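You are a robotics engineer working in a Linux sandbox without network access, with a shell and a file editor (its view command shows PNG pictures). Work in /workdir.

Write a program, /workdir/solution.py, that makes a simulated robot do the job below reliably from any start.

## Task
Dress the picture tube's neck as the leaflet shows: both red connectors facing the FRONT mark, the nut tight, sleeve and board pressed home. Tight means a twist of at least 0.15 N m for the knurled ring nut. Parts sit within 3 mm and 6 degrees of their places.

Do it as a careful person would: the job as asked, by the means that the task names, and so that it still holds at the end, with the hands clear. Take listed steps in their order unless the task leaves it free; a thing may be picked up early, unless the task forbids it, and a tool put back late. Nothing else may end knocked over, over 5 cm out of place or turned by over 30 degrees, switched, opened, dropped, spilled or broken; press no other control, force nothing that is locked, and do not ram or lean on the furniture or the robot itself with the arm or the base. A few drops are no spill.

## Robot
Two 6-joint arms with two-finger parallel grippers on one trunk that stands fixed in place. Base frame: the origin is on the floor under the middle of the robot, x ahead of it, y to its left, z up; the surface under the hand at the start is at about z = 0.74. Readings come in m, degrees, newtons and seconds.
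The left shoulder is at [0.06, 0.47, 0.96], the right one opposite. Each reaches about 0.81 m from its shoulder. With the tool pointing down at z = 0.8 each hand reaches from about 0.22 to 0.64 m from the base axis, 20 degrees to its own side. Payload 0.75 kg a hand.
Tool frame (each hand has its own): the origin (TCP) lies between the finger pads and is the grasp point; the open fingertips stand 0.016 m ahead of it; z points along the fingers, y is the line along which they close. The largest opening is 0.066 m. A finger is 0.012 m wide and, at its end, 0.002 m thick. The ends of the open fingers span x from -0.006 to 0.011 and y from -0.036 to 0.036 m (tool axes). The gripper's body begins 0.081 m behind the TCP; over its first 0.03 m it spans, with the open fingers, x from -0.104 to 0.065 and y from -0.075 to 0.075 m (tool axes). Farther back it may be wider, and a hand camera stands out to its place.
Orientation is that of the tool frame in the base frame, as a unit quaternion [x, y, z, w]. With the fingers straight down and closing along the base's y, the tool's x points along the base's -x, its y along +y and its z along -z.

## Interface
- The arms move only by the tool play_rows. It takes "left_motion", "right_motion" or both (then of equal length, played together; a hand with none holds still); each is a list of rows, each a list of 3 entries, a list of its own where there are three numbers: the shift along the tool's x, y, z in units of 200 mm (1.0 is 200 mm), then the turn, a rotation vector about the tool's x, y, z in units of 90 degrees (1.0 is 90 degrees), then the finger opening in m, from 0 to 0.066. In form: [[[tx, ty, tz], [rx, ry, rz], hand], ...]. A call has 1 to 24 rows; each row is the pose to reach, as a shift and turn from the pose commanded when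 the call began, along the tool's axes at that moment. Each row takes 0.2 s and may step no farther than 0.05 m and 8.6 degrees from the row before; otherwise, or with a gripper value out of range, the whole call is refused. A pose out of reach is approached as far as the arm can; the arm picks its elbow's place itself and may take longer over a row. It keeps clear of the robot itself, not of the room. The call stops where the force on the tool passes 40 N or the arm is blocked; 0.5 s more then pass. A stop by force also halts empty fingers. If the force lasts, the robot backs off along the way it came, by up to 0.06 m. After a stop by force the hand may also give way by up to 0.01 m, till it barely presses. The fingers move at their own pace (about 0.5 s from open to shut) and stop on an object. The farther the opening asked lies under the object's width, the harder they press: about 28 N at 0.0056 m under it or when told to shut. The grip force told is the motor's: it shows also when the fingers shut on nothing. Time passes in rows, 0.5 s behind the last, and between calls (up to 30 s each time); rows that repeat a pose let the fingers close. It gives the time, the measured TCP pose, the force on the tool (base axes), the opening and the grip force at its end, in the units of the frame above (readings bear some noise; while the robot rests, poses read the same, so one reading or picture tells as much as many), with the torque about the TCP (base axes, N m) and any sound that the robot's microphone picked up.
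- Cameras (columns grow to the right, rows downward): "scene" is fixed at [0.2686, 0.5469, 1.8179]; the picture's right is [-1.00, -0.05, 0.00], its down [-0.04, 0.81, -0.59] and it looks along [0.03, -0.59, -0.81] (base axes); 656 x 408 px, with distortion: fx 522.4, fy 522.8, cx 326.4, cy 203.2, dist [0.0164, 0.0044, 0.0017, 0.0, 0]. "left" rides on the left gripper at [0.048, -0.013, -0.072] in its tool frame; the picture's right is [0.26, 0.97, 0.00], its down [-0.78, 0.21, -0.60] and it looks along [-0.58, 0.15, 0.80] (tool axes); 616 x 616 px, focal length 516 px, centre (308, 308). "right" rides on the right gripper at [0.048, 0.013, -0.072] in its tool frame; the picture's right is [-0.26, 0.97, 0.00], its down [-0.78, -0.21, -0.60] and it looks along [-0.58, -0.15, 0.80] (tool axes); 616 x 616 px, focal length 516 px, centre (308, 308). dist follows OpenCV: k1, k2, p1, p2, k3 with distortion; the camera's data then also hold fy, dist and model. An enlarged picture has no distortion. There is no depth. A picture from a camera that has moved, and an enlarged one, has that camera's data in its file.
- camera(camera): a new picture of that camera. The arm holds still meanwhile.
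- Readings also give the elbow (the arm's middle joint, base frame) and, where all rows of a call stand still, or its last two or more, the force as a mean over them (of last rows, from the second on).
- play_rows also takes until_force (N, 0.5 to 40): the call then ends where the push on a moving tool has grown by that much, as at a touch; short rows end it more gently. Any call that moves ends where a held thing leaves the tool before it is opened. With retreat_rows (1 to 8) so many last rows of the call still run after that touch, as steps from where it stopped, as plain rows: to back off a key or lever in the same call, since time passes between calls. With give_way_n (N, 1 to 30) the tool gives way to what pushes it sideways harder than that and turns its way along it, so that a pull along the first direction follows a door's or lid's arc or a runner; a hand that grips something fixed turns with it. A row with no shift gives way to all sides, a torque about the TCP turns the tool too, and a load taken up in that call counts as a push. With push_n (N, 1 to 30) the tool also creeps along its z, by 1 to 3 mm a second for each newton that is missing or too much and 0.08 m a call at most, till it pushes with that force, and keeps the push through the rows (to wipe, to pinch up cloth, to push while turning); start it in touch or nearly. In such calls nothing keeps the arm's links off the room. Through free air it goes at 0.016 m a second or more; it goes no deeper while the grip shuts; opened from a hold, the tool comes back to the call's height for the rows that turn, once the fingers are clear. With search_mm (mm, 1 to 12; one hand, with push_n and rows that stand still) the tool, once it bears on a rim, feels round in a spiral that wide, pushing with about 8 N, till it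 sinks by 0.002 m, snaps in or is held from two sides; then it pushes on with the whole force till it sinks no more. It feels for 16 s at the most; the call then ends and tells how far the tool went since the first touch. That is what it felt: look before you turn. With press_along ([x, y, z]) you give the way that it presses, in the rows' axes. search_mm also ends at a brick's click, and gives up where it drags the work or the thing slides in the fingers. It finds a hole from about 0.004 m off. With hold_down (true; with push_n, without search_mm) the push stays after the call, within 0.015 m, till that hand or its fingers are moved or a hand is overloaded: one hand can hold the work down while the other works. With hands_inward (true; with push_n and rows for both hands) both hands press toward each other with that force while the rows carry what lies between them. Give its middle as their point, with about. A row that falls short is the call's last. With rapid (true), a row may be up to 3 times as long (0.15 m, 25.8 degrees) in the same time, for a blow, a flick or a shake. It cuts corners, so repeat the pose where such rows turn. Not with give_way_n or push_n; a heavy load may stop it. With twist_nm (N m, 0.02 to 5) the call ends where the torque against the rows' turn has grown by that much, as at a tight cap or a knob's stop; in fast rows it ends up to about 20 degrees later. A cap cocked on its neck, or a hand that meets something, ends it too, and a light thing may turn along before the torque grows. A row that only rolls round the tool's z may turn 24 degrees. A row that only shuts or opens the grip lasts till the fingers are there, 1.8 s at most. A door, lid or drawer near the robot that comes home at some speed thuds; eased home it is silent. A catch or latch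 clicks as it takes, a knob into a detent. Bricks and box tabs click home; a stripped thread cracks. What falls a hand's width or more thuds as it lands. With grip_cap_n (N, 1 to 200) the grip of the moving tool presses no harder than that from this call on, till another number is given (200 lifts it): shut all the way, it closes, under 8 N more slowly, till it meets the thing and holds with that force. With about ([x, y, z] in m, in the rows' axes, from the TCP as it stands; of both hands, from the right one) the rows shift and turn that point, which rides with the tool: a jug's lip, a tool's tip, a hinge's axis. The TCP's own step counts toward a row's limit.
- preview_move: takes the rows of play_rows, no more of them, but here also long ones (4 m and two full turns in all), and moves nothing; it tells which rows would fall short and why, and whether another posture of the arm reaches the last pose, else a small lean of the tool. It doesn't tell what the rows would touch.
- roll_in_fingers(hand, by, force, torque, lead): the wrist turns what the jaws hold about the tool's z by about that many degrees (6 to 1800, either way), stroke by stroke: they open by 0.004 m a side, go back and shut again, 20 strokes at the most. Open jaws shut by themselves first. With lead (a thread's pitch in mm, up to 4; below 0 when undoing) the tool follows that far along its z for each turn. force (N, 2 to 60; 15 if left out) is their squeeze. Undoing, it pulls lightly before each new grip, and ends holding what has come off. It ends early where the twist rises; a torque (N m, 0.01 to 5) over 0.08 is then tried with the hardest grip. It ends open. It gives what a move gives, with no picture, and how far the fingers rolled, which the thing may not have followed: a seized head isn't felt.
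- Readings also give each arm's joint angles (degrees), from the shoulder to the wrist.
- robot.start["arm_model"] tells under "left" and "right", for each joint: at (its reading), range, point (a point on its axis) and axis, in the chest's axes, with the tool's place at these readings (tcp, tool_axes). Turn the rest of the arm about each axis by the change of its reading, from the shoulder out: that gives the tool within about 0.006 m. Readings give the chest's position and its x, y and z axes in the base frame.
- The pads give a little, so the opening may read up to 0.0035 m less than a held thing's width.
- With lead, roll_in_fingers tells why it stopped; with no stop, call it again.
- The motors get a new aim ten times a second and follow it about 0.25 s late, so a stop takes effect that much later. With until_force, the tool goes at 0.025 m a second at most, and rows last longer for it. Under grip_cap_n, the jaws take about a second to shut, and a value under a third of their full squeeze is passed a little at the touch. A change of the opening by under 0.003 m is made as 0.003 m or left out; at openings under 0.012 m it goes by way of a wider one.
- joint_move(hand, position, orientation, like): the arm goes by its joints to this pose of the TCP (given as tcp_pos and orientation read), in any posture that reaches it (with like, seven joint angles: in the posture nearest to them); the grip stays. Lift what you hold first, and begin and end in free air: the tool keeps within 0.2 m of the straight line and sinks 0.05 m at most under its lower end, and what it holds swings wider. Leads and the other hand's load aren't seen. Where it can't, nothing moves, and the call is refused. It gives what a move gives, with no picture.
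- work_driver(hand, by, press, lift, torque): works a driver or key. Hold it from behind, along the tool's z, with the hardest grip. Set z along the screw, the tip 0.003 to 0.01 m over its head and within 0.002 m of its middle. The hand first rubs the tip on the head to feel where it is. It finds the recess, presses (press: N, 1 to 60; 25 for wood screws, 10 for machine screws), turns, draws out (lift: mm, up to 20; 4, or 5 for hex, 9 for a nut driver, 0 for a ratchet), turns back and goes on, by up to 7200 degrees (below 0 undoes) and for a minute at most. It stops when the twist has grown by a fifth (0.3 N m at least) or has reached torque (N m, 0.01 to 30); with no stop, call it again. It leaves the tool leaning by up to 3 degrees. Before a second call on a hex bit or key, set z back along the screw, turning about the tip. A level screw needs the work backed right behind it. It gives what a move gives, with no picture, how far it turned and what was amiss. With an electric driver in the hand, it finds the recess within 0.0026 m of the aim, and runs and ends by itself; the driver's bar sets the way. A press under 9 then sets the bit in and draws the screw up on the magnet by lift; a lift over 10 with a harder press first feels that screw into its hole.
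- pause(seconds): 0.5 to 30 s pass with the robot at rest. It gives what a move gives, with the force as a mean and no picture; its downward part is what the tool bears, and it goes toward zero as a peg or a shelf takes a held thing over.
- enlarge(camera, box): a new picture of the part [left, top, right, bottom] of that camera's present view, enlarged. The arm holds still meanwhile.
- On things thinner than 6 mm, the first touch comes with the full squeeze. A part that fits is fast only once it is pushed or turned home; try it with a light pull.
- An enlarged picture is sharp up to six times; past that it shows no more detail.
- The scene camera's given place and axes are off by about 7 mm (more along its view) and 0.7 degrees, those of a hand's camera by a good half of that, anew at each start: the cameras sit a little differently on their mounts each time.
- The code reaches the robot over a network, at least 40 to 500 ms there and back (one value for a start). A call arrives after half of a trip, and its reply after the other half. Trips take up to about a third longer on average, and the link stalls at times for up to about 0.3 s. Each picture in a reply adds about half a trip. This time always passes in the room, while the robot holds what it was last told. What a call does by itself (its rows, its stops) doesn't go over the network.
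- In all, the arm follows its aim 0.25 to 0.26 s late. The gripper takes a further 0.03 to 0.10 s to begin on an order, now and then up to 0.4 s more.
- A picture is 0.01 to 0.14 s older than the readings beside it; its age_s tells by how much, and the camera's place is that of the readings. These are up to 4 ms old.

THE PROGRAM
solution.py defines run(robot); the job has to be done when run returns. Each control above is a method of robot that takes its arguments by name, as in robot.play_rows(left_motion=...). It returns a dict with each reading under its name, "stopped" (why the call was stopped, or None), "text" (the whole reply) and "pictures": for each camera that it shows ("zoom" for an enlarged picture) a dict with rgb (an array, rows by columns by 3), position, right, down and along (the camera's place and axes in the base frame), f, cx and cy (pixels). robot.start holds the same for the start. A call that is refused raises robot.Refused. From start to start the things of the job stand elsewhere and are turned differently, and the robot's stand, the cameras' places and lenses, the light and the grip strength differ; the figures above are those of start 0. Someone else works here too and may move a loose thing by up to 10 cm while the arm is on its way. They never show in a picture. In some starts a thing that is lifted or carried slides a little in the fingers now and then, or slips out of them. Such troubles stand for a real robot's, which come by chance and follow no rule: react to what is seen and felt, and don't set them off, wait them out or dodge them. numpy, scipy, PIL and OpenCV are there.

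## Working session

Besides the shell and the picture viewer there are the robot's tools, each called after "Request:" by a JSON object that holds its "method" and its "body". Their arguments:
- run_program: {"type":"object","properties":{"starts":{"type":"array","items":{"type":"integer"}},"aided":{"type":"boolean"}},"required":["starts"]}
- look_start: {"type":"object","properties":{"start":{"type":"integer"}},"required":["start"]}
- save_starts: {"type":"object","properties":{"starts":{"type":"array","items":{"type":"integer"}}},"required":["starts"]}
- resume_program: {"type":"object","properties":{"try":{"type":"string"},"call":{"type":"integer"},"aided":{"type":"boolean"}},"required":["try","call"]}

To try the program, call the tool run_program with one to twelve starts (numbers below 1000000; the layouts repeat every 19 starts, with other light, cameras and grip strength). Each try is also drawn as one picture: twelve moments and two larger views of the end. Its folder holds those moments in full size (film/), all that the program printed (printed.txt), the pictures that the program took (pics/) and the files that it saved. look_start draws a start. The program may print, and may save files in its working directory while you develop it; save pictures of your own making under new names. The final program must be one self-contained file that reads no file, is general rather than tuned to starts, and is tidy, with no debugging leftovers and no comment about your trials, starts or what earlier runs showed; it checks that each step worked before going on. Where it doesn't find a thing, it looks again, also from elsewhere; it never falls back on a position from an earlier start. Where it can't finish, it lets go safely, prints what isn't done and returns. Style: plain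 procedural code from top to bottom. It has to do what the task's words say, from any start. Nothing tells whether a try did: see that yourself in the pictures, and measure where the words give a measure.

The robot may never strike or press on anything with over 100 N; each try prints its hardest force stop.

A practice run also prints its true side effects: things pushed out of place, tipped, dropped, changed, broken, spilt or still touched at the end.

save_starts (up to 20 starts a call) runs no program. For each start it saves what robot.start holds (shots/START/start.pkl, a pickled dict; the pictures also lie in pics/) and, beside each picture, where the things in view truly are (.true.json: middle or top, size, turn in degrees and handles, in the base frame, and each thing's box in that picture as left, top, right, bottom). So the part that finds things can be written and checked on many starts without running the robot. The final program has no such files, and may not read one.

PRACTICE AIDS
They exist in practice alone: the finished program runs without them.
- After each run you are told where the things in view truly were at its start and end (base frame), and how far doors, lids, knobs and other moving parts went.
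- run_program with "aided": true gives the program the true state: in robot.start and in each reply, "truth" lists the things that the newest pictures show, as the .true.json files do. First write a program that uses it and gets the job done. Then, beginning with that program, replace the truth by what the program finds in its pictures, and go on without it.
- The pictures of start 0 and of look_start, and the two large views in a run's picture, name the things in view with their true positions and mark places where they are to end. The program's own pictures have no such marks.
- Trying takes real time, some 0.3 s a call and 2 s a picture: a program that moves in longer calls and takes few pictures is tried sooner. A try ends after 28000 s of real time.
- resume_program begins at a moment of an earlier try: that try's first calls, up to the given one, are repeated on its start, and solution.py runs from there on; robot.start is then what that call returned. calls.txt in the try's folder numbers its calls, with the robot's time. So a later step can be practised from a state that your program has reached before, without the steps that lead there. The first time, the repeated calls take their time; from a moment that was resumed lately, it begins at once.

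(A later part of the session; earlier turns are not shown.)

```bash
cd /workdir; cat src/d_see.py
```

```text
# ---------------------------------------------------------------- the parts, and finding them in pictures
# Each part's frame lies in the middle of its underside, x toward its front. Model sizes are in mm.

def circle(colour, radius, z, inward=False, centre=(0, 0), count=72, side=0):
    """A face's round edge: points, directions off the face and along the edge. side 1 or -1: its near or far half only."""
    a = np.arange(count) * 2 * np.pi / count
    out = np.c_[np.cos(a), np.sin(a), 0 * a]
    return dict(colour=colour, at=(out * radius + [*centre, z]) / 1000, off=-out if inward else out, along=np.cross(UP, out), side=side)


def outline(colour, corners, z, angle=0, count=12, side=0):
    """A face's straight edges through corners listed counter-clockwise."""
    corners = np.c_[corners, np.full(len(corners), z)] @ rz(np.radians(angle)).T / 1000
    share = np.linspace(0.15, 0.85, count)[:, None]
    along = np.repeat(np.diff(corners, axis=0), count, 0)
    along /= norm(along)[:, None]
    return dict(colour=colour, at=np.concatenate([a + share * (b - a) for a, b in zip(corners, corners[1:])]),
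                off=np.cross(along, UP), along=along, side=side)


def box(x0, x1, y):
    return [(x0, -y), (x1, -y), (x1, y), (x0, y), (x0, -y)]


def patch(x0, x1, y, z, angles=(0,)):
    grid = np.array([(x, w, z) for x in np.linspace(x0, x1, 3) for w in np.linspace(-y, y, 9)]) / 1000
    return np.concatenate([grid @ rz(np.radians(a)).T for a in angles])


def toppled(part, foot, tilt, rims, **model):
    """A part that lies on its side with its top toward x. Only the near halves of its rims are sure to be seen."""
    p, R = np.array(foot) / 1000, ry(np.radians(tilt))
    edges = [dict(rim, at=p + rim["at"] @ R.T, off=rim["off"] @ R.T, along=rim["along"] @ R.T, side=1) for rim in rims]
    return dict(model, part=part, lies=(p, R), edges=edges, rests=0, turns=[0, 15] + [np.inf] * 15 + [15, 0])


def upturned(part, height, **model):
    return dict(model, part=part, lies=(height * UP, ry(np.pi)), height=height, face=height, rests=0, room=0.016, turns=[0] * 19)


def magnet_ring(colour, seat):
    return dict(height=0.004, face=0.004, radius=0.031, rests=0.018, seat=seat, entry=(-0.034, seat + 0.009),
                width=0.044, room=0.016, tips=0.0007, turns=[3, 4, 5, 7] + [np.inf] * 5 + [45] + [np.inf] * 5 + [6, 2, 1, 0],
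                bands=[(colour, 16.5, 20.5, 0.3, 1), (colour, 0, 12, 0.6, 0), (colour, 26, 32, 0.6, 0.1)],
                front=(colour, patch(24.5, 29.5, 2.5, 4, (-25, 25))),
                edges=[circle(colour, 21.9, 0, side=1), circle(colour, 21.9, 4, side=-1),
                       circle(colour, 15.1, 0, True, side=1), circle(colour, 15.1, 4, True, side=-1)]
                + [outline(colour, box(23, 30.3, 3.0)[:4], z, a, 10, side) for a in (-25, 25) for z, side in ((0.4, 1), (3.6, -1))])


# In the leaflet's order. face: height of the face that is searched for; rests: its support's height over the mat;
# seat: its place under the top of the tube's cap; entry: where it meets an edge on the way there, and is past it;
# width, room, tips: the width gripped, the extra opening, and the height that the fingertips go down to;
# turns: the cost of a grip turned 0, 10, ... 180 degrees against the part; bands: colour, radii, and its worst and best share there.
PARTS = {
    "yoke": dict(height=0.047, face=0.047, radius=0.031, rests=0, seat=-0.113, entry=(-0.013, -0.028),
                 width=0.044, room=0.016, tips=0.033, turns=[3, 4, 5, 7, 10, 40, 40, 40, 20, 10, 20, 40, 40, 40, 40, 5, 2, 1, 0],
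                 bands=[("white", 13.5, 20.5, 0.4, 1), ("white", 0, 9, 1.3, 0), ("white", 26, 32, 0.6, 0), ("red", 22, 32, -0.04, 0.06)],
                 front=("red", patch(23.5, 26.5, 11.5, 46)),
                 edges=[circle("white", 21.9, 47), circle("white", 11.6, 47, True), outline("red", box(20.3, 27.3, 12.5)[:4], 46, count=20)]),
    "sleeve": dict(height=0.032, face=0.010, radius=0.021, rests=0, seat=-0.066, entry=(-0.013, -0.028),
                   width=0.0286, room=0.016, tips=0.013, turns=[0] * 19,
                   bands=[("black", 0, 19, 0.5, 1), ("black", 25, 32, 0.7, 0), ("mat", 25, 34, -0.1, 0.5)],
                   edges=[circle("black", 20.5, 0, side=1), circle("black", 20.5, 10, side=-1), circle("black", 13.5, 32, side=-1),
                          circle("rim", 11.4, 32, True)]),
    "orange ring": magnet_ring("orange", -0.057),
    "blue ring": magnet_ring("blue", -0.053),
    "green ring": magnet_ring("green", -0.049),
    "nut": dict(height=0.011, face=0.011, radius=0.021, rests=0, seat=-0.045, entry=(-0.034, -0.039),
                width=0.041, room=0.014, tips=0.003, turns=[0] * 19,
                bands=[("white", 16, 19.5, 0.3, 1), ("white", 0, 12, 0.7, 0), ("white", 25, 31, 0.5, 0)],
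                edges=[circle("white", 20.5, 11), circle("white", 14.8, 11, True)]),
    "board": dict(height=0.028, face=0.028, radius=0.038, rests=0, seat=-0.012, entry=(0, -0.004),
                  width=0.028, room=0.012, tips=0.0205, turns=[0, 15, 30] + [np.inf] * 5 + [45, 30, 45] + [np.inf] * 5 + [30, 15, 0],
                  bands=[("white", 0, 12, 0.4, 1), ("white", 19, 25, 0.6, 0), ("red", 16, 28, 0, 0.07), ("green", 16, 30, -0.04, 0.12)],
                  front=("red", patch(18, 22, 11, 21)),
                  edges=[outline("steel", box(-15, 11, 13), 28), outline("red", box(16.2, 22.8, 11.8), 20.8, side=-1),
                         outline("red", box(16, 23, 12), 13, side=1)]
                  + [circle("white", 3.15, 13, centre=(x, y), count=16) for x in (-21, 21) for y in (-24, 24)]),
}
ORDER = tuple(PARTS)
# The ways in which a part can lie after a fall, each in a frame on the mat; lies: the part's pose in that frame.
PARTS.update({
    "toppled yoke": toppled("yoke", (-18, 0, 30.4), 101, [circle("white", r, z) for r, z in ((31, 0), (31, 4), (21.7, 31), (21.9, 47))],
                            height=0.06, face=0.035, radius=0.04, width=0.053, room=0.013, tips=0.020,
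                            bands=[("orange", 0, 28, 0.03, 0.2), ("white", 10, 33, 0.05, 0.25)]),
    "toppled sleeve": toppled("sleeve", (-3, 0, 22.7), 106, [circle("black", r, z) for r, z in ((21, 0), (21, 10), (13.5, 32))],
                              height=0.043, face=0.022, radius=0.032, width=0.042, room=0.016, tips=0.015,
                              bands=[("black", 0, 18, 0.5, 1), ("mat", 28, 35, -0.1, 0.5)]),
    "upturned sleeve": upturned("sleeve", 0.032, radius=0.021, width=0.042, tips=0.022, bands=PARTS["sleeve"]["bands"],
                                edges=[circle("black", 21, 32, side=-1), circle("black", 21, 22, side=1), circle("rim", 12, 32, True)]),
    "upturned board": upturned("board", 0.028, radius=0.038, width=0.028, tips=0.0195,
                               bands=[("white", 9, 13, 0.4, 1), ("green", 17, 24, -0.1, 0.4), ("white", 18, 24, 0.5, 0)],
                               edges=[circle("white", 14, 28), circle("white", 8.2, 28, True)]),
})
TUBE_HEIGHT = 0.206
LABEL = dict(front=None, edges=[outline("red", box(71, 87, 35), -198, count=16)])
# Each colour with its white taken out, and how much white a highlight may add to it.
HUES = {"red": ((1, 0.02, 0), 0.6), "orange": ((1, 0.35, 0), 0.4), "blue": ((0, 0.32, 1), 0.6), "green": ((0, 1, 0.16), 0.6)}


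def ramp(value, low, high):
    return np.clip((value - low) / (high - low), 0, 1)


def likeness(rgb, colour, glare=0):
    """How well pixels fit a named colour, from 0 to 1. With glare, a hue may be that much paler."""
    red, green, blue = rgb[..., 0], rgb[..., 1], rgb[..., 2]
    most, least = np.maximum(np.maximum(red, green), blue), np.minimum(np.minimum(red, green), blue)
    if colour == "white":
        return ramp(least, 55, 80) * ramp(least / (most + 1), 0.62, 0.72) * ramp(red / (green + 1), 0.75, 0.85)
    if colour == "steel":
        return ramp(least, 25, 40) * ramp(least / (most + 1), 0.62, 0.72)
    if colour in ("black", "rim"):
        return ramp(most, 110, 85) * ramp(0.85 * most - least, 8, 3)
    if colour == "mat":
        return ramp(norm(rgb / (red + green + blue + 1)[..., None] - MAT / MAT.sum()), 0.07, 0.04) * ramp(most, 30, 50)
    hue, (wanted, palest) = (rgb - least[..., None]) / (most - least + 1)[..., None], HUES[colour]
    return ramp(norm(hue - np.float32(wanted)), 0.22, 0.14) * ramp(least / (most + 1) - glare, palest, palest - 0.1) * ramp(most, 18, 32)


def colours_at(picture, points):
    """The picture's colours at a grid of points, and which of them it shows at all."""
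    uv = np.clip(project(picture, points) - 0.5, -9, 9999).astype(np.float32)
    inside = (uv >= 0).all(-1) & (uv <= np.array(picture["rgb"].shape[1::-1]) - 1).all(-1)
    return cv2.remap(picture["rgb"].astype(np.float32), uv[..., 0], uv[..., 1], cv2.INTER_LINEAR), inside


def search(model, pictures, pose, span, cell):
    """Slide the model's pattern over the plane of its face around the pose. Returns the best pose and its votes."""
    p, R = pose
    xs, ys = (np.arange(-s - 0.035, s + 0.035, cell) for s in np.broadcast_to(span, 2))
    grid = p + np.stack(np.broadcast_arrays(xs[:, None], ys, model["face"]), -1) @ R.T
    steps = np.arange(-round(0.035 / cell), round(0.035 / cell) + 1) * cell * 1000
    radii, votes = np.hypot(steps[:, None], steps), 0
    for picture in pictures:
        (rgb, inside), score = colours_at(picture, grid), 1
        shown = {band[0]: likeness(rgb, band[0]) for band in model["bands"]}
        for colour, inner, outer, bad, good in model["bands"]:
            kernel = ((radii >= inner) & (radii <= outer)).astype(np.float32)
            share = np.where(inside, shown[colour], 0.3 * (good < bad)).astype(np.float32)
            score = score * ramp(cv2.filter2D(share, -1, kernel / kernel.sum()), bad, good)
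        votes = votes + score
    margin = len(steps) // 2
    votes = votes[margin:-margin, margin:-margin]
    i, j = np.unravel_index(votes.argmax(), votes.shape)
    return (p + R @ [xs[i + margin], ys[j + margin], 0], R), votes[i, j]


def spun(model, pictures, pose):
    """The pose, turned about its axis to where the pictures show the part's front."""
    if "front" not in model:
        return pose
    colour, points = model["front"]
    turns = np.array([pose[1] @ rz(a) for a in np.radians(np.arange(0, 360, 2))])
    grid = pose[0] + points @ turns.transpose(0, 2, 1)
    return pose[0], turns[sum(likeness(colours_at(picture, grid)[0], colour).mean(1) ** 2 for picture in pictures).argmax()]


def edge_planes(edge, picture, p, R, reach):
    """Look across a model edge for the real one. Returns its model points and the planes of sight they should lie in."""
    at, off, along = p + edge["at"] @ R.T, edge["off"] @ R.T, edge["along"] @ R.T
    sight = at - picture["eye"]
    step = max(0.7 * norm(sight).mean() / picture["f"], reach / 25)
    n = int(reach / step) + 6
    points = at[:, None] + off[:, None] * (np.arange(-n, n + 1) * step)[:, None]
    samples = [colours_at(picture, points + along[:, None] * step * k) for k in (-2, -1, 0, 1, 2)]
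    rgb = np.mean([s[0] for s in samples], 0)
    use = samples[2][1].all(1) & (edge["side"] * np.sum(off * sight, 1) <= 0)
    face = rgb[use, n - 1 - min(int(0.0009 / step), n - 1)]
    face = face[likeness(face, edge["colour"]) > 0.5]
    if len(face) < 4:
        return np.zeros((0, 3)), np.zeros((0, 3)), np.zeros(0)
    own = likeness(cv2.blur(rgb, (3, 1)), edge["colour"])
    rgb, face = np.sqrt(rgb + 2), np.sqrt(np.median(face, 0) + 2)
    means = cv2.blur(rgb, (3, 1))
    inner, outer = means[:, 1:-5], means[:, 5:-1]
    contrast = norm(inner - outer)
    if edge["colour"] in ("white", "rim"):
        contrast *= np.sum(inner - outer, -1) > 0
    border = own[:, :-6] * (1 if edge["colour"] == "rim" else 1 - own[:, 6:])
    alike = np.exp(-(norm(means[:, :-6] - face) / 2.5) ** 2) * (0.5 if edge["side"] else 1)
    score = np.minimum(contrast, 4) * np.maximum(alike, 0.8 * border) + 0.05 * contrast
    best, rows = score.argmax(1), np.arange(len(at))
    window = np.clip(best[:, None] + np.arange(-3, 4), 0, contrast.shape[1] - 1)
    slope = norm(np.diff(rgb[:, 2:-2], axis=1))
    slope = (slope[:, 1:] + slope[:, :-1])[rows[:, None], window] ** 2
    shift = ((slope * window).sum(1) / (slope.sum(1) + 1e-9) + 3 - n) * step
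    use &= score[rows, best] > (0.7 if edge["colour"] == "rim" else 1.3)
    normal = np.cross(sight + off * shift[:, None], along)
    normal /= norm(normal)[:, None]
    return (at - p)[use], normal[use], np.sum(normal * sight, 1)[use]


def fit(model, pictures, pose, lift=0.003, tilt=0.001):
    """Fit the model's edges to the pictures; lift and tilt say how far height and lean may stray from the pose.
    Returns the pose and the share of edge points that agree with it."""
    p, R = pose
    spread = block_diag(R, R) / [0.02, 0.02, lift, tilt, tilt, 0.5 if "front" in model else 0.001]
    prior = spread @ spread.T
    for reach in (0.004, 0.003, 0.002, 0.0012, 0.0008):
        found = [edge_planes(edge, picture, p, R, reach) for edge in model["edges"] for picture in pictures]
        lever, normal, miss = (np.concatenate(column) for column in zip(*found))
        J, x = np.c_[normal, np.cross(lever, normal)], np.zeros(6)
        strayed = np.r_[p - pose[0], turn_of(R @ pose[1].T)]
        for scale in reach * np.array([0.6, 0.4, 0.3, 0.2, 0.15, 0.15]):
            weight = (1 + ((miss + J @ x) / scale) ** 2) ** -2 / (2 * scale) ** 2
            x = -np.linalg.solve(J.T @ (J * weight[:, None]) + prior, J.T @ (weight * miss) + prior @ strayed)
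        p, R = p + x[:3], turn(x[3:]) @ R
    expected = len(pictures) * sum(len(edge["at"]) / (1 + abs(edge["side"])) for edge in model["edges"])
    return (p, R), np.sum(np.abs(miss + J @ x) < 0.0003) / expected


def grain(picture, point, blur):
    """The direction of the edges at each pixel, as the vector of its doubled angle, spread by the blur (in m at the point)."""
    smooth = cv2.GaussianBlur(np.sqrt(picture["rgb"] + np.float32(2)), (0, 0), 1.5)
    gx, gy = (cv2.Sobel(smooth, -1, a, 1 - a, scale=1 / 8) for a in (1, 0))
    field = cv2.GaussianBlur(np.stack([gy * gy - gx * gx, -2 * gx * gy, gx * gx + gy * gy], -1).sum(2), (0, 0), 1)
    return cv2.GaussianBlur(field[..., :2] / (field[..., 2:] + 0.006), (0, 0), blur * picture["f"] / norm(point - picture["eye"]))


def support(model, picture, field, places, R):
    """How well the model's edges run along the picture's, whatever their colours, at each of the places."""
    at, off, along = (np.concatenate([edge[key] for edge in model["edges"]]) @ R.T for key in ("at", "off", "along"))
    side, middle = np.concatenate([np.full(len(edge["at"]), edge["side"]) for edge in model["edges"]]), places.mean(0)
    hidden = side * np.sum(off * (middle + at - picture["eye"]), 1)
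    use = hidden <= max(0, np.percentile(hidden, 25))
    u, v = (project(picture, middle + at[use] + 1e-4 * along[use]) - project(picture, middle + at[use])).T
    uv, angle = (project(picture, places[:, None] + at[use]) - 0.5).astype(np.float32), 2 * np.arctan2(v, u)
    seen = cv2.remap(field, uv[..., 0], uv[..., 1], cv2.INTER_LINEAR)
    return (seen[..., 0] @ np.cos(angle) + seen[..., 1] @ np.sin(angle)) / len(angle)


def best_fit(model, pictures, guesses, lift, tilt, spin=np.pi):
    """The best of the fits that the guesses lead to, also with the part turned about its axis by up to the spin,
    and how well it agrees. A ring with one tab hidden fits two ways, so the first guess's turn is preferred."""
    fields = [grain(picture, guesses[0][0], 0.0003) for picture in pictures]

    def edges(p, R):
        return np.mean([support(model, picture, field, p[None], R) for picture, field in zip(pictures, fields)])

    def worth(p, R):
        if "front" not in model:
            return edges(p, R)
        (colour, points), turned = model["front"], abs(yaw_of(guesses[0][1].T @ R))
        front = np.mean([likeness(colours_at(picture, (p + points @ R.T)[None])[0], colour, 0.12) for picture in pictures])
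        return edges(p, R) + 0.2 * front - 0.1 * min(turned, 0.9) - (turned > spin)

    pose, agree = max((fit(model, pictures, guess, lift, tilt) for guess in guesses), key=lambda f: 0.5 * f[1] + worth(*f[0]))
    if "front" in model:
        scanned = max(((pose[0], pose[1] @ rz(a)) for a in np.radians(np.arange(0, 360, 2))), key=lambda other: worth(*other))
        fits = [fit(model, pictures, guess, lift, tilt) for guess in (scanned, spun(model, pictures, pose))]
        pose, agree = max([(pose, agree)] + fits, key=lambda f: worth(*f[0]))
    return pose, (agree + edges(*pose)) / 2


def pose_in_fingers(model, picture, pose, standing):
    """Where a held part is, and how well its edges say so. It may have slid along the pads, spun or, unless it still
    stands on its support, swung between them; unchanged is likeliest."""
    (p, R), axes, steps = pose, picture["tool"][1], np.arange(-0.012, 0.0125, 0.001)
    lever, shifts = picture["tool"][0] + axes @ (0.004, 0, 0.013) - p, np.stack(np.broadcast_arrays(steps[:, None], 0, steps), -1).reshape(-1, 3)
    coarse, sharp = (grain(picture, p + lever, blur) for blur in (0.0005, 0.00025))

    def odds(places, R_new):
        slide, swing = norm(places + R_new @ R.T @ lever - p - lever), tilt_of(R.T @ R_new)
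        return 1 - 0.13 * np.hypot(slide / 0.007, swing / 0.2) ** 0.5

    def worth(pose):
        return support(model, picture, sharp, pose[0][None], pose[1])[0] * odds(*pose)

    found, swings = [], [0] if standing else np.radians(np.arange(-24, 25, 3))
    for swing, spin in itertools.product(swings, np.radians(np.arange(-15, 16, 5)) if "front" in model else [0]):
        swung = turn(swing * axes[:, 1])
        places, R_new = p + lever - swung @ lever + shifts @ axes.T, swung @ R @ rz(spin)
        scores = support(model, picture, coarse, places, R_new) * odds(places, R_new)
        found.append((scores.max(), (places[scores.argmax()], R_new)))
    moved = max(found, key=lambda f: f[0])[1]
    fits = [fit(model, [picture], start, 0.003, tilt)[0] for start in (pose, moved) for tilt in ([0.002] if standing else [0.002, 0.05])]
    best = max([pose, moved] + fits, key=worth)
    return best, worth(best)
```

```bash
cd /workdir; cat src/e_plan.py src/f_find.py; cat dev/L.py; cat log.sh dev/callof.sh
```

```text
# ---------------------------------------------------------------- choosing grips that are in reach and clear of things

TRAVEL = 0.295
HEADINGS = np.radians(np.arange(0, 360, 10))
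LEANS = np.radians([0, 7, 14, 21, 28, 35, 42, -10, -20, -30])
LOW_LIMITS, HIGH_LIMITS = np.radians([-120, -60, 0, -100, 15, -160]), np.radians([120, 77, 135, 100, 120, 160])


def gripper_points(opening):
    """Points on the fingers, their rail, the camera, the bracket opposite and the wrist, in the tool frame."""
    points = [(0.003 + 0.003 * s + x * (0.005 + 0.019 * s), side * (opening / 2 + y * (0.003 + 0.016 * s)), 0.016 - 0.058 * s)
              for s in (0, 0.2, 0.5, 1) for x in (-1, 1) for y in (0, 1) for side in (-1, 1)]
    points += [(x, y, z) for x in (-0.024, 0.024) for y in np.linspace(-0.075, 0.075, 7) for z in (-0.065, -0.1)]
    points += [(x, y, -0.068) for x in (0.045, 0.068) for y in (-0.025, 0.025)]
    points += [(x, y, -0.094) for x in (-0.112, -0.085, -0.055) for y in (-0.027, 0, 0.027)]
    points += [(0.04 * np.cos(a), 0.04 * np.sin(a), z) for z in (-0.135, -0.19) for a in np.arange(6) * np.pi / 3]
    return np.array(points)


def askew(pose):
    return tilt_of(pose[1]) > 0.12


def on_peg(name, pose):
    return PARTS[name]["rests"] > 0 and abs(pose[0][2] - WORLD["table"] - PARTS[name]["rests"]) < 0.005 and not askew(pose)


def floor_under(name, pose):
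    return pose[0][2] - PARTS[name]["width"] / 2 * np.sin(tilt_of(pose[1]))


def obstacles(but, neck=True):
    """Each obstacle is what lies under a rounded rectangle: its middle, axes, half sizes and corner radius."""
    (cap, axes), table, pegs = WORLD["tube"], WORLD["table"], list(WORLD["pegs"].values())
    foot = np.r_[cap[:2], table]
    things = [(np.array([-0.3, 0, 0.835]), np.eye(3), 0.485, 1.0, 0), (foot + 0.010 * UP, axes, 0.090, 0.108, 0),
              (foot + 0.042 * UP, axes, 0.042, 0.107, 0), (foot + 0.065 * UP, axes, 0.040, 0.060, 0.028),
              (foot + 0.088 * UP, axes, 0.015, 0.030, 0.035)] + WORLD["leaflet"]
    if neck:
        things += [(cap, axes, 0, 0, 0.014)]
        things += [(cap + (PARTS[name]["seat"] + PARTS[name]["height"]) * UP, axes, 0, 0, PARTS[name]["radius"]) for name in WORLD["done"]]
    for name, (p, R) in WORLD["loose"].items():
        top, model = p + PARTS[name]["height"] * UP, PARTS[name]
        if name != but:
            things += [(top, R, 0, 0, 0.022), (top + 0.024 * R[:, 0], R, 0.003, 0.012, 0.003)] if model["rests"] else [(top, R, 0, 0, model["radius"])]
    for peg in pegs:
        row = rz(np.arctan2(*(pegs[0] - pegs[-1])[1::-1]))
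        things += [(peg + 0.003 * UP, row, 0, 0, 0.012), (peg - 0.003 * UP, row, 0, 0, 0.015), (peg - 0.013 * UP, row, 0.03, 0.034, 0)]
    return [np.array(column) for column in zip(*things)]


def clearance(points, things):
    middle, axes, half_x, half_y, radius = things
    local = (points - middle[:, None]) @ axes
    beside = np.hypot(np.maximum(np.abs(local[..., 0]) - half_x[:, None], 0), np.maximum(np.abs(local[..., 1]) - half_y[:, None], 0))
    return np.hypot(np.maximum(beside - radius[:, None], 0), np.maximum(local[..., 2], 0)).min()


def stretch(arm, p, R):
    return norm(p - arm["hand"] * R[:, 2] - arm["shoulder"] - arm["error"][12:])


def strain(arm, p, R):
    """The cost of a posture: it grows near full stretch and near a straight wrist, and is infinite out of reach."""
    if stretch(arm, p, R) > REACH or norm((p - arm["hand"] * R[:, 2] - arm["shoulder"])[:2]) < 0.12:
        return np.inf
    q = inverse(arm, p, R)
    if (q < LOW_LIMITS).any() or (q > HIGH_LIMITS).any():
        return np.inf
    return 8 * ramp(stretch(arm, p, R), 0.57, REACH) + 20 * ramp(q[4], 0.6, 0.26) + 20 * ramp(abs(q[3]), 1.0, 1.75)


def overhead(arm, p, R):
    """The pose at travelling height over p, drawn in toward the shoulder as far as its reach needs."""
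    top = np.r_[p[:2], max(p[2], WORLD["table"] + TRAVEL)]
    inward = np.r_[(arm["shoulder"] - top + arm["hand"] * R[:, 2])[:2], 0]
    while stretch(arm, top, R) > REACH - 0.004 and norm(top - p) < 0.5:
        top = top + inward / norm(inward) * 0.004
    return top, R


def grip_pose(name, pose, hand_turn, lean):
    """The tool's pose that pinches a part, turned against it and leant. The fingertips are 10 mm wide, and leant ones
    take the part near their low corner; a ring on its peg is taken deeper."""
    R, tips = pointing(yaw_of(pose[1]) + hand_turn, lean), PARTS[name]["tips"]
    along = 0.0035 * np.tanh(lean / 0.25)
    height = floor_under(name, pose) + tips - 0.0027 * on_peg(name, pose) + (0.005 - abs(along)) * abs(np.sin(lean))
    return np.r_[(pose[0] + tips * pose[1][:, 2])[:2], height] - R @ (0.003 + along, 0, 0.016), R


def way_in(arm, p, R):
    """From travelling height to a grip: overhead, the pose to look from, and just above the part."""
    look = backed((p, R), 0.06)
    return [overhead(arm, *look), look, (p + 0.022 * UP, R)]


def way_out(arm, p, R):
    """From a grip straight up as far as the arm reaches, then to travelling height."""
    rise = 0.035
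    while rise < 0.15 and stretch(arm, p + (rise + 0.02) * UP, R) < REACH - 0.004:
        rise += 0.02
    return [(p + rise * UP, R), overhead(arm, p + rise * UP, R)]


def swept(points, poses):
    """Where points that ride with the tool (given in the base's axes) pass on a path without turns."""
    places = np.concatenate([np.linspace(a[0], b[0], 2 + int(norm(a[0] - b[0]) / 0.03)) for a, b in zip(poses, poses[1:])])
    return (places[:, None] + points).reshape(-1, 3)


def path_cost(arm, name, poses, things):
    """How awkward a path is; infinite where it is out of reach or the arm touches something."""
    cost = max(strain(arm, *pose) for pose in poses)
    if np.isinf(cost):
        return cost
    hand = gripper_points(PARTS[name]["width"] + PARTS[name]["room"]) @ poses[0][1].T
    pivots = forward(arm, inverse(arm, *min(poses, key=lambda pose: pose[0][2])))[3]
    forearm = np.linspace(pivots[2], pivots[3], 10) + arm["error"][12:]
    gap = min(clearance(swept(hand, poses), things), clearance(forearm, things) - 0.045)
    return cost + np.interp(gap, (0, 0.003, 0.02), (200, 20, 0)) if gap > 0 else np.inf


def grip_cost(arm, name, pose, hand_turn, lean, things):
    """The cost of gripping a part at this pose and lifting it away. What it rests on is no obstacle, but a floor.
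    A grip costs more if it has failed before, or if it closes along the slope of a leaning part."""
    model, grip, floor = PARTS[name], grip_pose(name, pose, hand_turn, lean), floor_under(name, pose)
    if np.isinf(strain(arm, *grip)):
        return np.inf
    things, out = [column[things[0][:, 2] > floor + 0.004] for column in things], way_out(arm, *grip)
    rim = pose[0] + model["radius"] * np.c_[np.cos(HEADINGS), np.sin(HEADINGS), 0 * HEADINGS][::3]
    under = floor - (gripper_points(model["width"] + model["room"]) @ grip[1][2]).min() - grip[0][2]
    if under > 0.0025 or clearance(swept(rim - grip[0], out), things) < 0.006:
        return np.inf
    failures = sum(norm(p - grip[0]) < 0.02 and norm(turn_of(R @ grip[1].T)) < 0.3 for p, R in WORLD["misses"])
    slope = abs(pose[1][:, 2] @ grip[1][:, 1])
    return path_cost(arm, name, way_in(arm, *grip) + [grip] + out, things) + np.degrees(abs(lean)) * 0.2 + 25 * failures + 200 * slope


def table_costs(arm, name, pose, things):
    return np.array([[grip_cost(arm, name, pose, hand_turn, lean, things) for lean in LEANS] for hand_turn in HEADINGS])


def neck_costs(arm, name):
    """The cost of bringing a part down over the neck, by heading and lean."""
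    costs, things = np.full((len(HEADINGS), len(LEANS)), np.inf), obstacles(name, neck=False)
    for (i, heading), (j, lean) in itertools.product(enumerate(HEADINGS), enumerate(LEANS)):
        if arm["knows_neck"] and 0 <= lean < 0.7:
            path = [grip_pose(name, upright(WORLD["tube"][0] + z * UP), heading, lean) for z in (0.014, PARTS[name]["seat"])]
            costs[i, j] = path_cost(arm, name, path, things) + np.degrees(lean) * 0.5
    return costs


def free_spots(name):
    """Bare places on the mat, well apart, where a part can be set down for a new grip, each with a cost near the mat's edge."""
    things, spots = obstacles(name), []
    grid = np.stack(np.broadcast_arrays(np.arange(0.1, 0.7, 0.01)[:, None], np.arange(-0.6, 0.6, 0.01), WORLD["table"]), -1)
    mat = (sum(likeness(colours_at(picture, grid)[0], "mat") for picture in WORLD["pictures"]) > 1).astype(np.uint8)
    bare = grid[(cv2.distanceTransform(mat, cv2.DIST_L2, 5) > 4.4) & (grid[..., 0] < 0.53) & (np.abs(grid[..., 1]) < 0.41)]
    border = cv2.convexHull(grid[mat > 0][:, :2].astype(np.float32))
    for spot in sorted(bare, key=lambda spot: max(norm((spot - arm["shoulder"])[:2]) for arm in ARMS.values())):
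        apart = 0.04 + 0.004 * len(spots)
        if all(norm(spot - other) > apart for other in spots) and clearance(spot[None], things) > PARTS[name]["radius"] + 0.022:
            spots.append(spot)
    return spots, np.array([30 * ramp(cv2.pointPolygonTest(border, spot[:2], True), 0.12, 0.05) for spot in spots])


def by_turn(costs):
    """Costs by heading and lean, laid out by the part's yaw, the hand's turn against the part, and lean."""
    steps = np.arange(len(HEADINGS))
    return np.asarray(costs)[..., (steps[:, None] + steps) % len(steps), :]


def turn_costs(name):
    return np.array(PARTS[name]["turns"], float)[np.round(np.abs(wrap(HEADINGS)) / HEADINGS[1]).astype(int), None]


def mounting_costs(name):
    """The cost of mounting by hand, the part's yaw, the hand's turn against the part, and lean."""
    costs = by_turn([neck_costs(arm, name) for arm in ARMS.values()]) + np.where(turn_costs(name) > 10, np.inf, 0)
    if "front" in PARTS[name]:
        costs[:, np.abs(wrap(HEADINGS - yaw_of(WORLD["tube"][1]))) > HEADINGS[1] / 2] = np.inf
    return costs


def best_leg(name, costs, spots):
    """The arm, its turn against the part and its lean, where the part goes (None for the neck) and the hand's heading there."""
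    if np.isinf(costs.min()):
        raise RuntimeError(f"there is no free way to take the {name} to the neck")
    hand, spot, yaw, hand_turn, lean = np.unravel_index(costs.argmin(), costs.shape)
    return dict(arm=ARMS[HANDS[hand]], turn=HEADINGS[hand_turn], lean=LEANS[lean], spot=spots[spot],
                heading=HEADINGS[yaw] + HEADINGS[hand_turn], cost=costs.min())


def plan(name):
    """The next leg of the part's cheapest way onto the neck, with up to three stops on the mat for a new grip.
    A part that leans is first laid flat on the mat."""
    things, grips, pose = obstacles(name), turn_costs(name), WORLD["loose"][name]
    here = np.array([table_costs(arm, name, pose, things) + grips for arm in ARMS.values()])
    ends = at_neck = mounting_costs(name)[:, None]
    spots, risks = [], []
    if askew(pose) or (here + at_neck.min((1, 2))).min() > (70 if PARTS[name]["rests"] else 45):
        spots, risks = free_spots(name)
    if spots:
        there = by_turn([[table_costs(arm, name, upright(spot), things) for spot in spots] for arm in ARMS.values()])
        for _ in range(3):
            onward = (there + grips + ends.min((1, 2))[:, None, None]).min((0, 3, 4)) + risks[:, None] + 30
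            ends = np.concatenate([at_neck, there + onward[..., None, None]], 1)
    costs = here[:, None, None] + ends
    costs[:, 0] += np.inf if askew(pose) else 0
    return best_leg(name, costs, [None] + spots)


# ---------------------------------------------------------------- taking stock

def find_leaflet(points):
    """The leaflet as an obstacle: the plane through the raised landmarks away from the tube."""
    raised = points[(points[:, 2] > WORLD["table"] + 0.05) & (points[:, 0] > 0.3) & (norm((points - WORLD["tube"][0])[:, :2]) > 0.13)]
    best, random = raised[:0], np.random.default_rng(0)
    for _ in range(300 if len(raised) > 20 else 0):
        a, b, c = raised[random.choice(len(raised), 3, replace=False)]
        normal = np.cross(b - a, c - a)
        best = max(best, raised[np.abs((raised - a) @ normal) < 0.004 * norm(normal)], key=len)
    if len(best) < 20:
        return []
    middle = best.mean(0)
    normal = np.linalg.svd(best - middle, full_matrices=False)[2][2]
    normal *= np.sign(normal[2])
    side = np.cross(UP, normal) / norm(normal[:2])
    slope, across = np.cross(normal, side), (best - middle) @ side
    middle = middle + side * (across.max() + across.min()) / 2 + slope * (WORLD["table"] + 0.133 - middle[2]) / slope[2]
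    return [(middle, np.c_[side, slope, normal], max(0.43 - np.ptp(across) / 2, 0.22), 0.158, 0)]


def look_at(arm, point, heading, lean, distance):
    """A pose that has the point that far ahead of the fingers, leant further where the reach needs it."""
    R = within_reach(dict(arm, hand=arm["hand"] + distance), point, pointing(heading, lean), REACH - 0.012)
    return point - distance * R[:, 2], R


def find_cradle(pictures, table):
    """The tube's pose (top of the cap, x toward FRONT), from the red label on the cradle that covers the mat."""
    xs, ys, steps = np.arange(0.15, 0.7, 0.003), np.arange(-0.5, 0.5, 0.003), np.arange(-54, 55) * 0.003
    grid = np.stack(np.broadcast_arrays(xs[:, None], ys, table + 0.008), -1)
    red, mat = (sum(likeness(colours_at(picture, grid)[0], colour) for picture in pictures) for colour in ("red", "mat"))
    best = (0.6, None)
    for angle in np.radians(np.arange(0, 360, 3)):
        x, y, _ = np.moveaxis(np.stack(np.broadcast_arrays(steps[:, None], steps, 0), -1) @ rz(angle), -1, 0)
        label, outside = (np.abs(x - 0.079) < 0.008) & (np.abs(y) < 0.035), np.maximum(np.abs(x) - 0.09, np.abs(y) - 0.108)
        body, margin = outside < 0, (outside > 0) & (outside < 0.015)
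        score = cv2.filter2D(ramp(red, 0.5, 2), -1, label / label.sum())
        score += cv2.filter2D(ramp(mat, 2, 5), -1, margin / margin.sum() - 2 * body / body.sum())
        i, j = np.unravel_index(score.argmax(), score.shape)
        if score[i, j] > best[0]:
            best = score[i, j], (np.array([xs[i], ys[j], table + TUBE_HEIGHT]), rz(angle))
    if best[1] is None:
        raise RuntimeError("the cradle's FRONT mark is not in view")
    say("cradle score", best[0])
    return fit(LABEL, pictures, best[1])[0]


def find_cap(pictures, tube):
    """The middle of the cap's top, from the red top of its key in close pictures."""
    offset, rays = tube[1] @ [0.0085, 0, -0.001], []
    key = tube[0] + offset
    for picture in pictures:
        pixel = norm(key - picture["eye"]) / picture["f"]
        stats, middles = cv2.connectedComponentsWithStats((likeness(picture["rgb"].astype(np.float32), "red") > 0.5).astype(np.uint8))[2:]
        for area, middle in zip(stats[:, 4] * pixel ** 2, middles + 0.5):
            if 1.5e-6 < area < 6e-6 and norm(middle - project(picture, key)) * pixel < 0.010:
                ray = picture["axes"] @ np.r_[middle - picture["centre"], picture["f"]]
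                rays.append((np.eye(3) - np.outer(ray, ray) / (ray @ ray), picture["eye"]))
    if len(rays) < 3:
        raise RuntimeError("the key on the tube's cap is not in view")
    for scale in (0.01, 0.002, 0.0005, 0.0003):
        weights = [1 / (scale ** 2 + norm(across @ (key - eye)) ** 2) for across, eye in rays]
        key = np.linalg.solve(sum(w * across for w, (across, _) in zip(weights, rays)),
                              sum(w * across @ eye for w, (across, eye) in zip(weights, rays)))
    say("cap rays", [round(norm(across @ (key - eye)) * 1000, 2) for across, eye in rays])
    return key - offset


def view_cap(arm, cap):
    """Plain and enlarged pictures of the cap from several sides."""
    bearing, plain, close = np.arctan2(*(cap - arm["shoulder"])[1::-1]), [], []
    for swing, lean, distance in ((-60, 0, 0.07), (-35, 25, 0.06), (0, 30, 0.10), (40, 20, 0.07), (65, -5, 0.09), (0, 0, 0.05), (-30, -12, 0.10)):
        p, R = look_at(arm, cap, bearing + np.radians(swing) * arm["side"], np.radians(lean), distance)
        move(arm, (np.r_[p[:2], max(p[2], cap[2] + 0.08)], R), (p, R), rest=3)
        plain.append(photograph(arm))
        close.append(close_up(arm, cap, 0.022))
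    move(arm, overhead(arm, *where(arm)))
    park(arm)
    return plain, close


def likely_places(name, pictures, levels):
    """Where the pictures best show the part standing at each of these heights, with the votes; the best first."""
    planes = [upright(np.array([0.45, 0, WORLD["table"] + z])) for z in levels]
    return sorted((search(PARTS[name], pictures, plane, (0.28, 0.68), 0.002) for plane in planes), key=lambda found: -found[1])


def enter(name, pose):
    WORLD["loose"][name] = pose if askew(pose) else upright(pose[0], yaw_of(pose[1]))
    if on_peg(name, pose):
        WORLD["pegs"][name] = pose[0]


def find_parts(pictures, names):
    """Enter the places of those parts that the pictures show standing on the mat or on a peg."""
    WORLD["pictures"] = pictures
    for name in names:
        pose, votes = likely_places(name, pictures, {0, PARTS[name]["rests"]})[0]
        say("found", name, pose[0].round(3), "votes %.1f" % votes)
        if votes > 1.6:
            enter(name, spun(PARTS[name], pictures, pose))


def close_views(point, radius):
    """Enlarged pictures of a place from well different sides, taken at travelling height."""
    arm, poses, pictures = min(ARMS.values(), key=lambda arm: norm(arm["shoulder"] - point)), [], []
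    for heading, lean in itertools.product(HEADINGS, np.radians([-30, -15, 0, 15])):
        R = pointing(heading, lean)
        p, gaze = point - R @ arm["eye"], R @ arm["gaze"][:, 2]
        p = p + gaze * (WORLD["table"] + TRAVEL - p[2]) / gaze[2]
        if strain(arm, p, R) < 15 and p[0] > 0.15 and -0.15 < arm["side"] * (p - arm["shoulder"])[1] < 0.5:
            poses.append((p, R, gaze))
    arm["grip"], gazes = WIDE_OPEN, [UP]
    for _ in range(4 if poses else 0):
        p, R, gaze = max(poses, key=lambda pose: min(norm(pose[2] - other) for other in gazes) - 0.5 * pose[2][2])
        move(arm, (p, R), rest=3)
        pictures.append(close_up(arm, point, radius))
        gazes.append(gaze)
    park(arm)
    return pictures


def leaning_pose(model, views, place):
    """The pose that best fits the views of a part that may lean or be raised, and how well it does."""
    fits = []
    for R in [np.eye(3)] + [turn(0.35 * rz(a)[:, 0]) for a in np.arange(8) * np.pi / 4]:
        found = [search(model, views, (place + z * UP, R), 0.02, 0.001) for z in np.arange(-0.012, 0.025, 0.004)]
        fits.append(fit(model, views, spun(model, views, max(found, key=lambda f: f[1])[0]), 0.01, 0.3))
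    best = max(fits, key=lambda f: f[1])
    return max(best, fit(model, views, spun(model, views, best[0]), 0.01, 0.3), key=lambda f: f[1])


def fallen_pose(model, views, pose, span, spin):
    """The pose on the mat, shifted and turned from this one by up to the span and the spin, that best fits the edges of
    a fallen part, and how well it does."""
    (x, y, _), steps = pose[0], np.arange(-span, span + 0.001, 0.0015)
    places = np.stack(np.broadcast_arrays(x + steps[:, None], y + steps, WORLD["table"]), -1).reshape(-1, 3)
    fields, yaws = [grain(view, pose[0], 0.0007) for view in views], yaw_of(pose[1]) + np.arange(-spin, spin + 0.01, 0.1)
    scores = np.mean([[support(model, view, field, places, rz(a)) for a in yaws] for view, field in zip(views, fields)], 0)
    i, j = np.unravel_index(scores.argmax(), scores.shape)
    return upright(places[j], yaws[i]), scores[i, j]


def find_stray(name, pictures):
    """Look closely at the likeliest places of a part that was moved or has fallen, and enter it where it is seen.
    Else return the best sight of it lying on its side or head, if any: that form's name and its pose."""
    model, tried, sights = PARTS[name], [WORLD["tube"][0]], []
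    forms = [form for form in PARTS if PARTS[form].get("part") == name]
    places = likely_places(name, pictures, (0, 0.009, 0.018, 0.04, 0.06)) + [likely_places(form, pictures, [0])[0] for form in forms]
    for (place, _), votes in sorted(places, key=lambda found: -found[1]):
        if votes < 0.1 or min(norm((place - other)[:2]) for other in tried) < 0.03:
            continue
        tried.append(place)
        views = close_views(place + model["face"] * UP, model["radius"] + 0.03)
        if not views:
            continue
        pose, agree = leaning_pose(model, views, place)
        show(model, views[0], pose, name)
        say("stray", name, place.round(3), "votes %.1f" % votes, pose[0].round(4), "tilt %.0f agree %.2f" % (np.degrees(tilt_of(pose[1])), agree))
        if agree > 0.24:
            enter(name, pose)
            return None
        sights += [(form, *fallen_pose(PARTS[form], views, upright(place), 0.033, np.pi)) for form in forms]
        say("   or", [(form, round(float(agree), 2)) for form, _, agree in sights])
    form, pose, agree = max(sights, key=lambda sight: sight[2], default=(None, None, 0))
    return (form, pose) if agree > 0.3 else None


def take_stock():
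    """Survey the table with both hands, calibrate them, and find the tube, the leaflet and the parts."""
    pictures = survey(SURVEY)
    balance(pictures)
    heights = calibrate(pictures)[:, 2]
    WORLD["table"] = np.percentile(heights[np.abs(heights - 0.74) < 0.03], 12)
    cap, axes = find_cradle(pictures, WORLD["table"])
    arms, views = sorted(ARMS.values(), key=lambda arm: norm(arm["shoulder"] - cap)), []
    for arm in arms:
        if arm is arms[0] or norm((arm["shoulder"] - cap)[:2]) < 0.66:
            plain, close = view_cap(arm, cap)
            pictures += plain
            views.append(close)
            arm["knows_neck"] = True
    points = calibrate(pictures)
    for picture in sum(views, []):
        picture["eye"], picture["axes"], _ = camera_pose(picture["arm"], picture["joints"])
    axes = rz(yaw_of(fit(LABEL, pictures, (find_cap(views[0], (cap, axes)), axes))[0][1]))
    caps = [find_cap(close, (cap, axes)) for close in views]
    arms[-1]["error"][12:] += caps[0] - caps[-1]
    say("cap", caps[0], round(np.degrees(yaw_of(axes)), 1), "other", ((caps[0] - caps[-1]) * 1000).round(1))
    WORLD.update(tube=(caps[0], axes), table=caps[0][2] - TUBE_HEIGHT)
    WORLD["leaflet"] = find_leaflet(points)
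    find_parts(pictures, ORDER)
import glob as _g, pickle, sys, time
for _f in sorted(_g.glob('/workdir/src/[a-y]_*.py')):
    exec(compile(open(_f).read(),_f,'exec'))
np.set_printoptions(precision=4,suppress=True,linewidth=170)
D=np.degrees; Rd=np.radians
def dump(o,fn): pickle.dump(o,open(fn,'wb'))
def load(fn): return pickle.load(open(fn,'rb'))
def hush(): print('\n'*2500)
NAMES={'yoke':'deflection yoke','sleeve':'magnet sleeve','orange ring':'purity ring','blue ring':'four-pole ring','green ring':'six-pole ring','nut':'knurled ring nut','board':'neck board'}
def yaw(R): return D(np.arctan2(R[1,0],R[0,0]))
def sheet(*a,**k):
    import common; common.sheet(*a,**k)
def draw(model,pic,pose,gamma=0.7,pts=True):
    im=(255*(pic['rgb']/255)**gamma).astype(np.uint8).copy()
    for e in model['edges']:
        for u in project(pic,pose[0]+e['at']@pose[1].T): cv2.circle(im,tuple(int(v) for v in np.clip((u-0.5)*16,-1e6,1e6)),20,(255,0,255),-1,cv2.LINE_AA,4)
    return im
def resid(model,pics,pose):
    out=[]
    for e in model['edges']:
        r=[]
        for p in pics:
            lv,n,m=edge_planes(e,p,*pose,0.0012)
            if not len(m): r.append('  -  '); continue
            i=np.array([np.argmin(norm(e['at']@pose[1].T-l)) for l in lv]); o=np.sum((e['off']@pose[1].T)[i]*n,1)
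            r.append('%5.2f(%d)'%(np.median(-m/o)*1000,len(m)))
        out.append(e['colour'][:3]+' '+' '.join(r))
    return out
def save_world(fn='world.pkl'): dump((ARMS,{k:v for k,v in WORLD.items() if k!='robot'}),fn)
def load_world(fn):
    A,W=load(fn); r=WORLD.get('robot'); old={h:dict(a) for h,a in ARMS.items()}
    ARMS.clear(); ARMS.update(A); WORLD.update(W)
    for h in old:
        for k in ('read','aim','opening','force','slack'): ARMS[h][k]=old[h][k]
SHOWN=[]; FITS=[]
def say(*a): print(*a)
def show(model,pic,pose,name=''):
    SHOWN.append(draw(model,pic,pose))
    FITS.append((name,{k:v for k,v in pic.items() if k!='arm'},pose))
def truth(name,cam='scene'):
    r=WORLD['robot'].camera(camera=cam)
    for t in r.get('truth') or []:
        if t['name']==NAMES[name]: return t
def state(arm,r=None,tag=''):
    p,R=where(arm); a=as_true(arm,*arm['aim'])[0]; cap=WORLD['tube'][0]
    print(tag,'tcp-cap',((p-cap)*1000).round(1),'lag',((p-a)*1000).round(1),'F',arm['force'].round(1),'open %.1f'%(arm['opening']*1000),r and r['stopped'],r and r.get('sound',''))
def finish(cols=5,scale=0.5):
    if SHOWN: sheet(SHOWN,'shown.png',cols,scale)
    dump(FITS,'fits.pkl'); hush()
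def state(arm,r=None,tag=''):
    p,R=where(arm); a=as_true(arm,*arm['aim'])[0]; cap=WORLD['tube'][0]
    extra=[l for l in r['text'].split('\n') if not l.startswith(('time','left','right','chest','stops so'))] if r else ''
    print(tag,((p-cap)*1000).round(1),'lag',((p-a)*1000).round(1),'F',arm['force'].round(0),'o %.1f'%(arm['opening']*1000),extra or '')
def checkpoint(tag):
    r=note(WORLD['robot'].pause(seconds=0.5)); print('CHECKPOINT',tag,r['time'])
    W={k:v for k,v in WORLD.items() if k not in('robot','close')}; W['pictures']=[{k:v for k,v in p.items() if k not in('looks','spots','matches')} for p in W['pictures']]
    dump((ARMS,W),'/workdir/dev/ck_%s.pkl'%tag)
def restore(robot,tag):
    A,W=load('/workdir/dev/ck_%s.pkl'%tag); ARMS.clear(); ARMS.update(A); WORLD.clear(); WORLD.update(W); WORLD['robot']=robot
QUIET=set()
def say(*a):
    if a[0].strip() not in QUIET: print(*a)
QUIET={'settle'}
def state(arm,tag=''):
    p,R=where(arm); a,Ra=as_true(arm,*arm['aim']); cap=WORLD['tube'][0]
    print('  ',tag,((p-cap)*1000).round(1),'lag',((p-a)*1000).round(1),D(turn_of(R@Ra.T))[2].round(1),'F',arm['force'].round(0),'o %.1f'%(arm['opening']*1000))
def show(model,pic,pose,name=''):
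    SHOWN.append(cv2.putText(cv2.resize(draw(model,pic,pose),(308,308),interpolation=cv2.INTER_AREA),str(len(SHOWN)),(3,15),0,0.5,(255,255,0),1))
    FITS.append((name,dict({k:v for k,v in pic.items() if k!='arm'},truth=TRUTH[0],by=sys._getframe(1).f_code.co_name),pose)); print('#%d'%(len(SHOWN)-1),end='')
def snap(tag):
    r=note(WORLD['robot'].pause(seconds=0.5)); print('CHECKPOINT',tag,r['time'])
    W={k:v for k,v in WORLD.items() if k!='robot'}
    if 'pictures' in W: W['pictures']=[{k:v for k,v in p.items() if k not in('looks','spots','matches','arm')} for p in W['pictures']]
    if PICS.get('id')==id(WORLD.get('pictures')): W['pictures']=PICS['fn']
    else: PICS.update(id=id(WORLD.get('pictures')),fn='ck_%s.pkl'%tag)
    dump((ARMS,W),'ck_%s.pkl'%tag)
PICS={}
def restore(robot,folder,tag):
    A,W=load('%s/ck_%s.pkl'%(folder,tag))
    if isinstance(W.get('pictures'),str): W['pictures']=load(folder+'/'+W['pictures'])[1]['pictures']
    ARMS.clear(); ARMS.update(A); WORLD.clear(); WORLD.update(W); WORLD['robot']=robot; WORLD.setdefault('misses',[]); [a.setdefault('part','yoke') for a in ARMS.values()]
def told(name):
    r=WORLD['robot'].camera(camera='scene')
    for t in r.get('truth') or []:
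        if t['name']==NAMES[name]: print('TRUTH',name,t['centre'],t['yaw'],'tilt',t['tilt'])
def mounted(name): snap(name.split()[0])
TROUBLES=[]
def trouble(name,e):
    import traceback; print('TROUBLE',[f.name for f in traceback.extract_tb(e.__traceback__)])
    TROUBLES.append(name); snap('trouble%d'%len(TROUBLES)); told(name)
def dev_run(robot):
    import traceback
    try: run(robot)
    except Exception: print('CRASH',traceback.format_exc())
    finally: finish(8,1)
TRUTH=[None]
# usage: sh log.sh run start [pattern to leave out]
r=$(ls -d runs/$1_start$2); grep -v '^$' $r/printed.txt | grep -Ev "${3:-^ +(feed|lower)}" | sed "s/np.float64//g; s/  */ /g" | cut -c1-220; cp $r/shown.png pics/a.png 2>/dev/null
# usage: sh dev/callof.sh run start tag
t=$(grep "CHECKPOINT $3 " runs/$1_start$2/printed.txt | awk '{print $NF}'); grep " $t s pause" runs/$1_start$2/calls.txt
```

```bash
cd /workdir; for a in "049 3 down_yoke" "049 0 down_yoke" "040 49 trouble1" "050 85 trouble1" "050 44 trouble1" "050 42 trouble5" "046 85 trouble3" "046 42 trouble2" "046 44 trouble2"; do echo $a; sh dev/callof.sh $a; done; cat dev/x8.py; cat dev/sab.py; cat dev/x6.py
```

```text
049 3 down_yoke
1031 2264.7 s pause
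049 0 down_yoke
986 1926.1 s pause
040 49 trouble1
651 1100.2 s pause
050 85 trouble1
225 378.6 s pause
050 44 trouble1
258 437.8 s pause
050 42 trouble5
678 1298.2 s pause
046 85 trouble3
505 887.2 s pause
046 42 trouble2
406 770.9 s pause
046 44 trouble2
465 818.3 s pause
def knock(name,form,rng):
    global best_fit,inspect
    things=obstacles(name); costs=np.array([table_costs(arm,name,WORLD['loose'][name],things)+turn_costs(name) for arm in ARMS.values()])
    leg=best_leg(name,costs[:,None,None],[None]); [park(a) for a in ARMS.values()]
    if not pick(name,leg): raise LookupError('test grip')
    giver,taker=sorted(ARMS.values(),key=lambda arm:arm is not leg['arm'])
    spots,risks=free_spots(form); spots=[s for s,r in zip(spots,risks) if r<25]
    landing=np.array([table_costs(taker,form,upright(s),things) for s in spots]); landing=np.where(landing<40,rng.uniform(0,10,landing.shape),np.inf)
    b0,i0=best_fit,inspect; best_fit=lambda m,v,g,*a:(g[0],1); inspect=lambda a,n,p,s:p
    lies=PARTS[form]['lies']; lies=(rz(a:=rng.choice([-1,1])*rng.uniform(0,0.3)+np.pi*(giver['load'][1][0,0]>0))@np.zeros(3),rz(a)),lies
    held=placed(placed(giver['load'],lies[0]),relative(lies[1],upright(np.zeros(3))))
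    try:
        lean=receive(taker,giver,form,offer(giver,held),landing.min((0,1)))
        spot,heading=np.unravel_index(landing[...,lean].argmin(),landing.shape[:2]); WORLD['put_back']=spots[spot],pointing(HEADINGS[heading],LEANS[lean])
    finally:
        best_fit,inspect=b0,i0
        for arm in sorted(ARMS.values(),key=lambda arm:arm['load'] is not None):
            set_grip(arm,arm['grip'] if arm['load'] else WIDE_OPEN); glide(arm,backed(where(arm),0.05),0.01); park(arm,swing)
    set_down(taker,form,*WORLD['put_back']); withdraw()
def true_of(name):
    for cam in ('scene','left','right'):
        for t in WORLD['robot'].camera(camera=cam).get('truth') or []:
            if t['name']==NAMES[name]: return t['centre'],t['tilt']
def job(robot):
    begin(robot); take_stock(); snap('stock'); rng=np.random.default_rng(int(WORLD['tube'][0][0]*1e7))
    for form in ('upturned board',str(rng.choice(['toppled sleeve','toppled sleeve','upturned sleeve'])),'toppled yoke'):
        name=PARTS[form]['part']
        try: knock(name,form,rng)
        except (LookupError,RuntimeError) as e: print('The test knock failed',form,e); withdraw()
        print('The knocked',form,true_of(name)); snap('down_'+name)
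        for k in range(3):
            try: find_again(name,SURVEY if k%2==0 else OTHER_SURVEY); break
            except LookupError as e: print('Looking again:',e); trouble(name,e)
            except RuntimeError as e: print('Stopped',e); break
        withdraw(); print('The result',name,true_of(name))
_pick=pick; DROPPED=set()
def pick(name,leg):
    global move
    rng=np.random.default_rng(int(abs(WORLD['tube'][0][0])*1e6)+len(name)+len(WORLD['done']))
    if name in DROPPED or rng.random()>SAB.get(name,0): return _pick(name,leg)
    m0=move
    def m(arm,*goals,**k):
        if name in WORLD['loose'] or arm['load'] is None: return m0(arm,*goals,**k)
        DROPPED.add(name); h=rng.choice(HEIGHTS); path=[where(arm)]+list(goals); pts=np.concatenate([np.linspace(a[0],b[0],20) for a,b in zip(path,path[1:])])
        q=pts[np.argmin(abs(pts[:,2]-path[0][0][2]+0.035-h))]; m0(arm,(q,goals[0][1])); g=arm['grip']
        set_grip(arm,arm['opening']+0.008); set_grip(arm,g); raise LookupError('TEST DROP from %.2f'%h)
    move=m
    try: return _pick(name,leg)
    finally: move=m0
SAB={'orange ring':0.8,'blue ring':0.8,'green ring':0.8,'nut':0.3}; HEIGHTS=[0.06,0.08,0.1,0.15]
def job(robot):
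    print(robot.start['text']); print(robot.start.keys())
    restore(robot,'/workdir/runs/038_start49','trouble2')
    print(load('/workdir/shots/0/start.pkl')['arm_model']['right'] if __import__('os').path.exists('/workdir/shots/0/start.pkl') else '')
    pr=robot.play_rows
    class W:
        def __getattr__(s,k): return getattr(robot,k)
        def play_rows(s,**k):
            r=pr(**k); a=ARMS['right']; rows=k.get('right_motion')
            print('--- rows',len(rows),np.round(rows[-1][0],3),np.round(rows[-1][1],3),'aim before',a['aim'][0],D(turn_of(a['aim'][1]@a['read'][1].T)).round(1),'read before',a['read'][0])
            print('   ',[l for l in r['text'].split('\n') if not l.startswith(('left','chest','stops so'))])
            return r
    WORLD['robot']=W()
    try: withdraw('orange ring')
    except LookupError as e: print(e)
    a=ARMS['right']
    try: park(a)
    except LookupError as e: print(e)
    print(a['aim'][0],a['read'][0],D(turn_of(a['aim'][1]@a['read'][1].T)).round(1))
```

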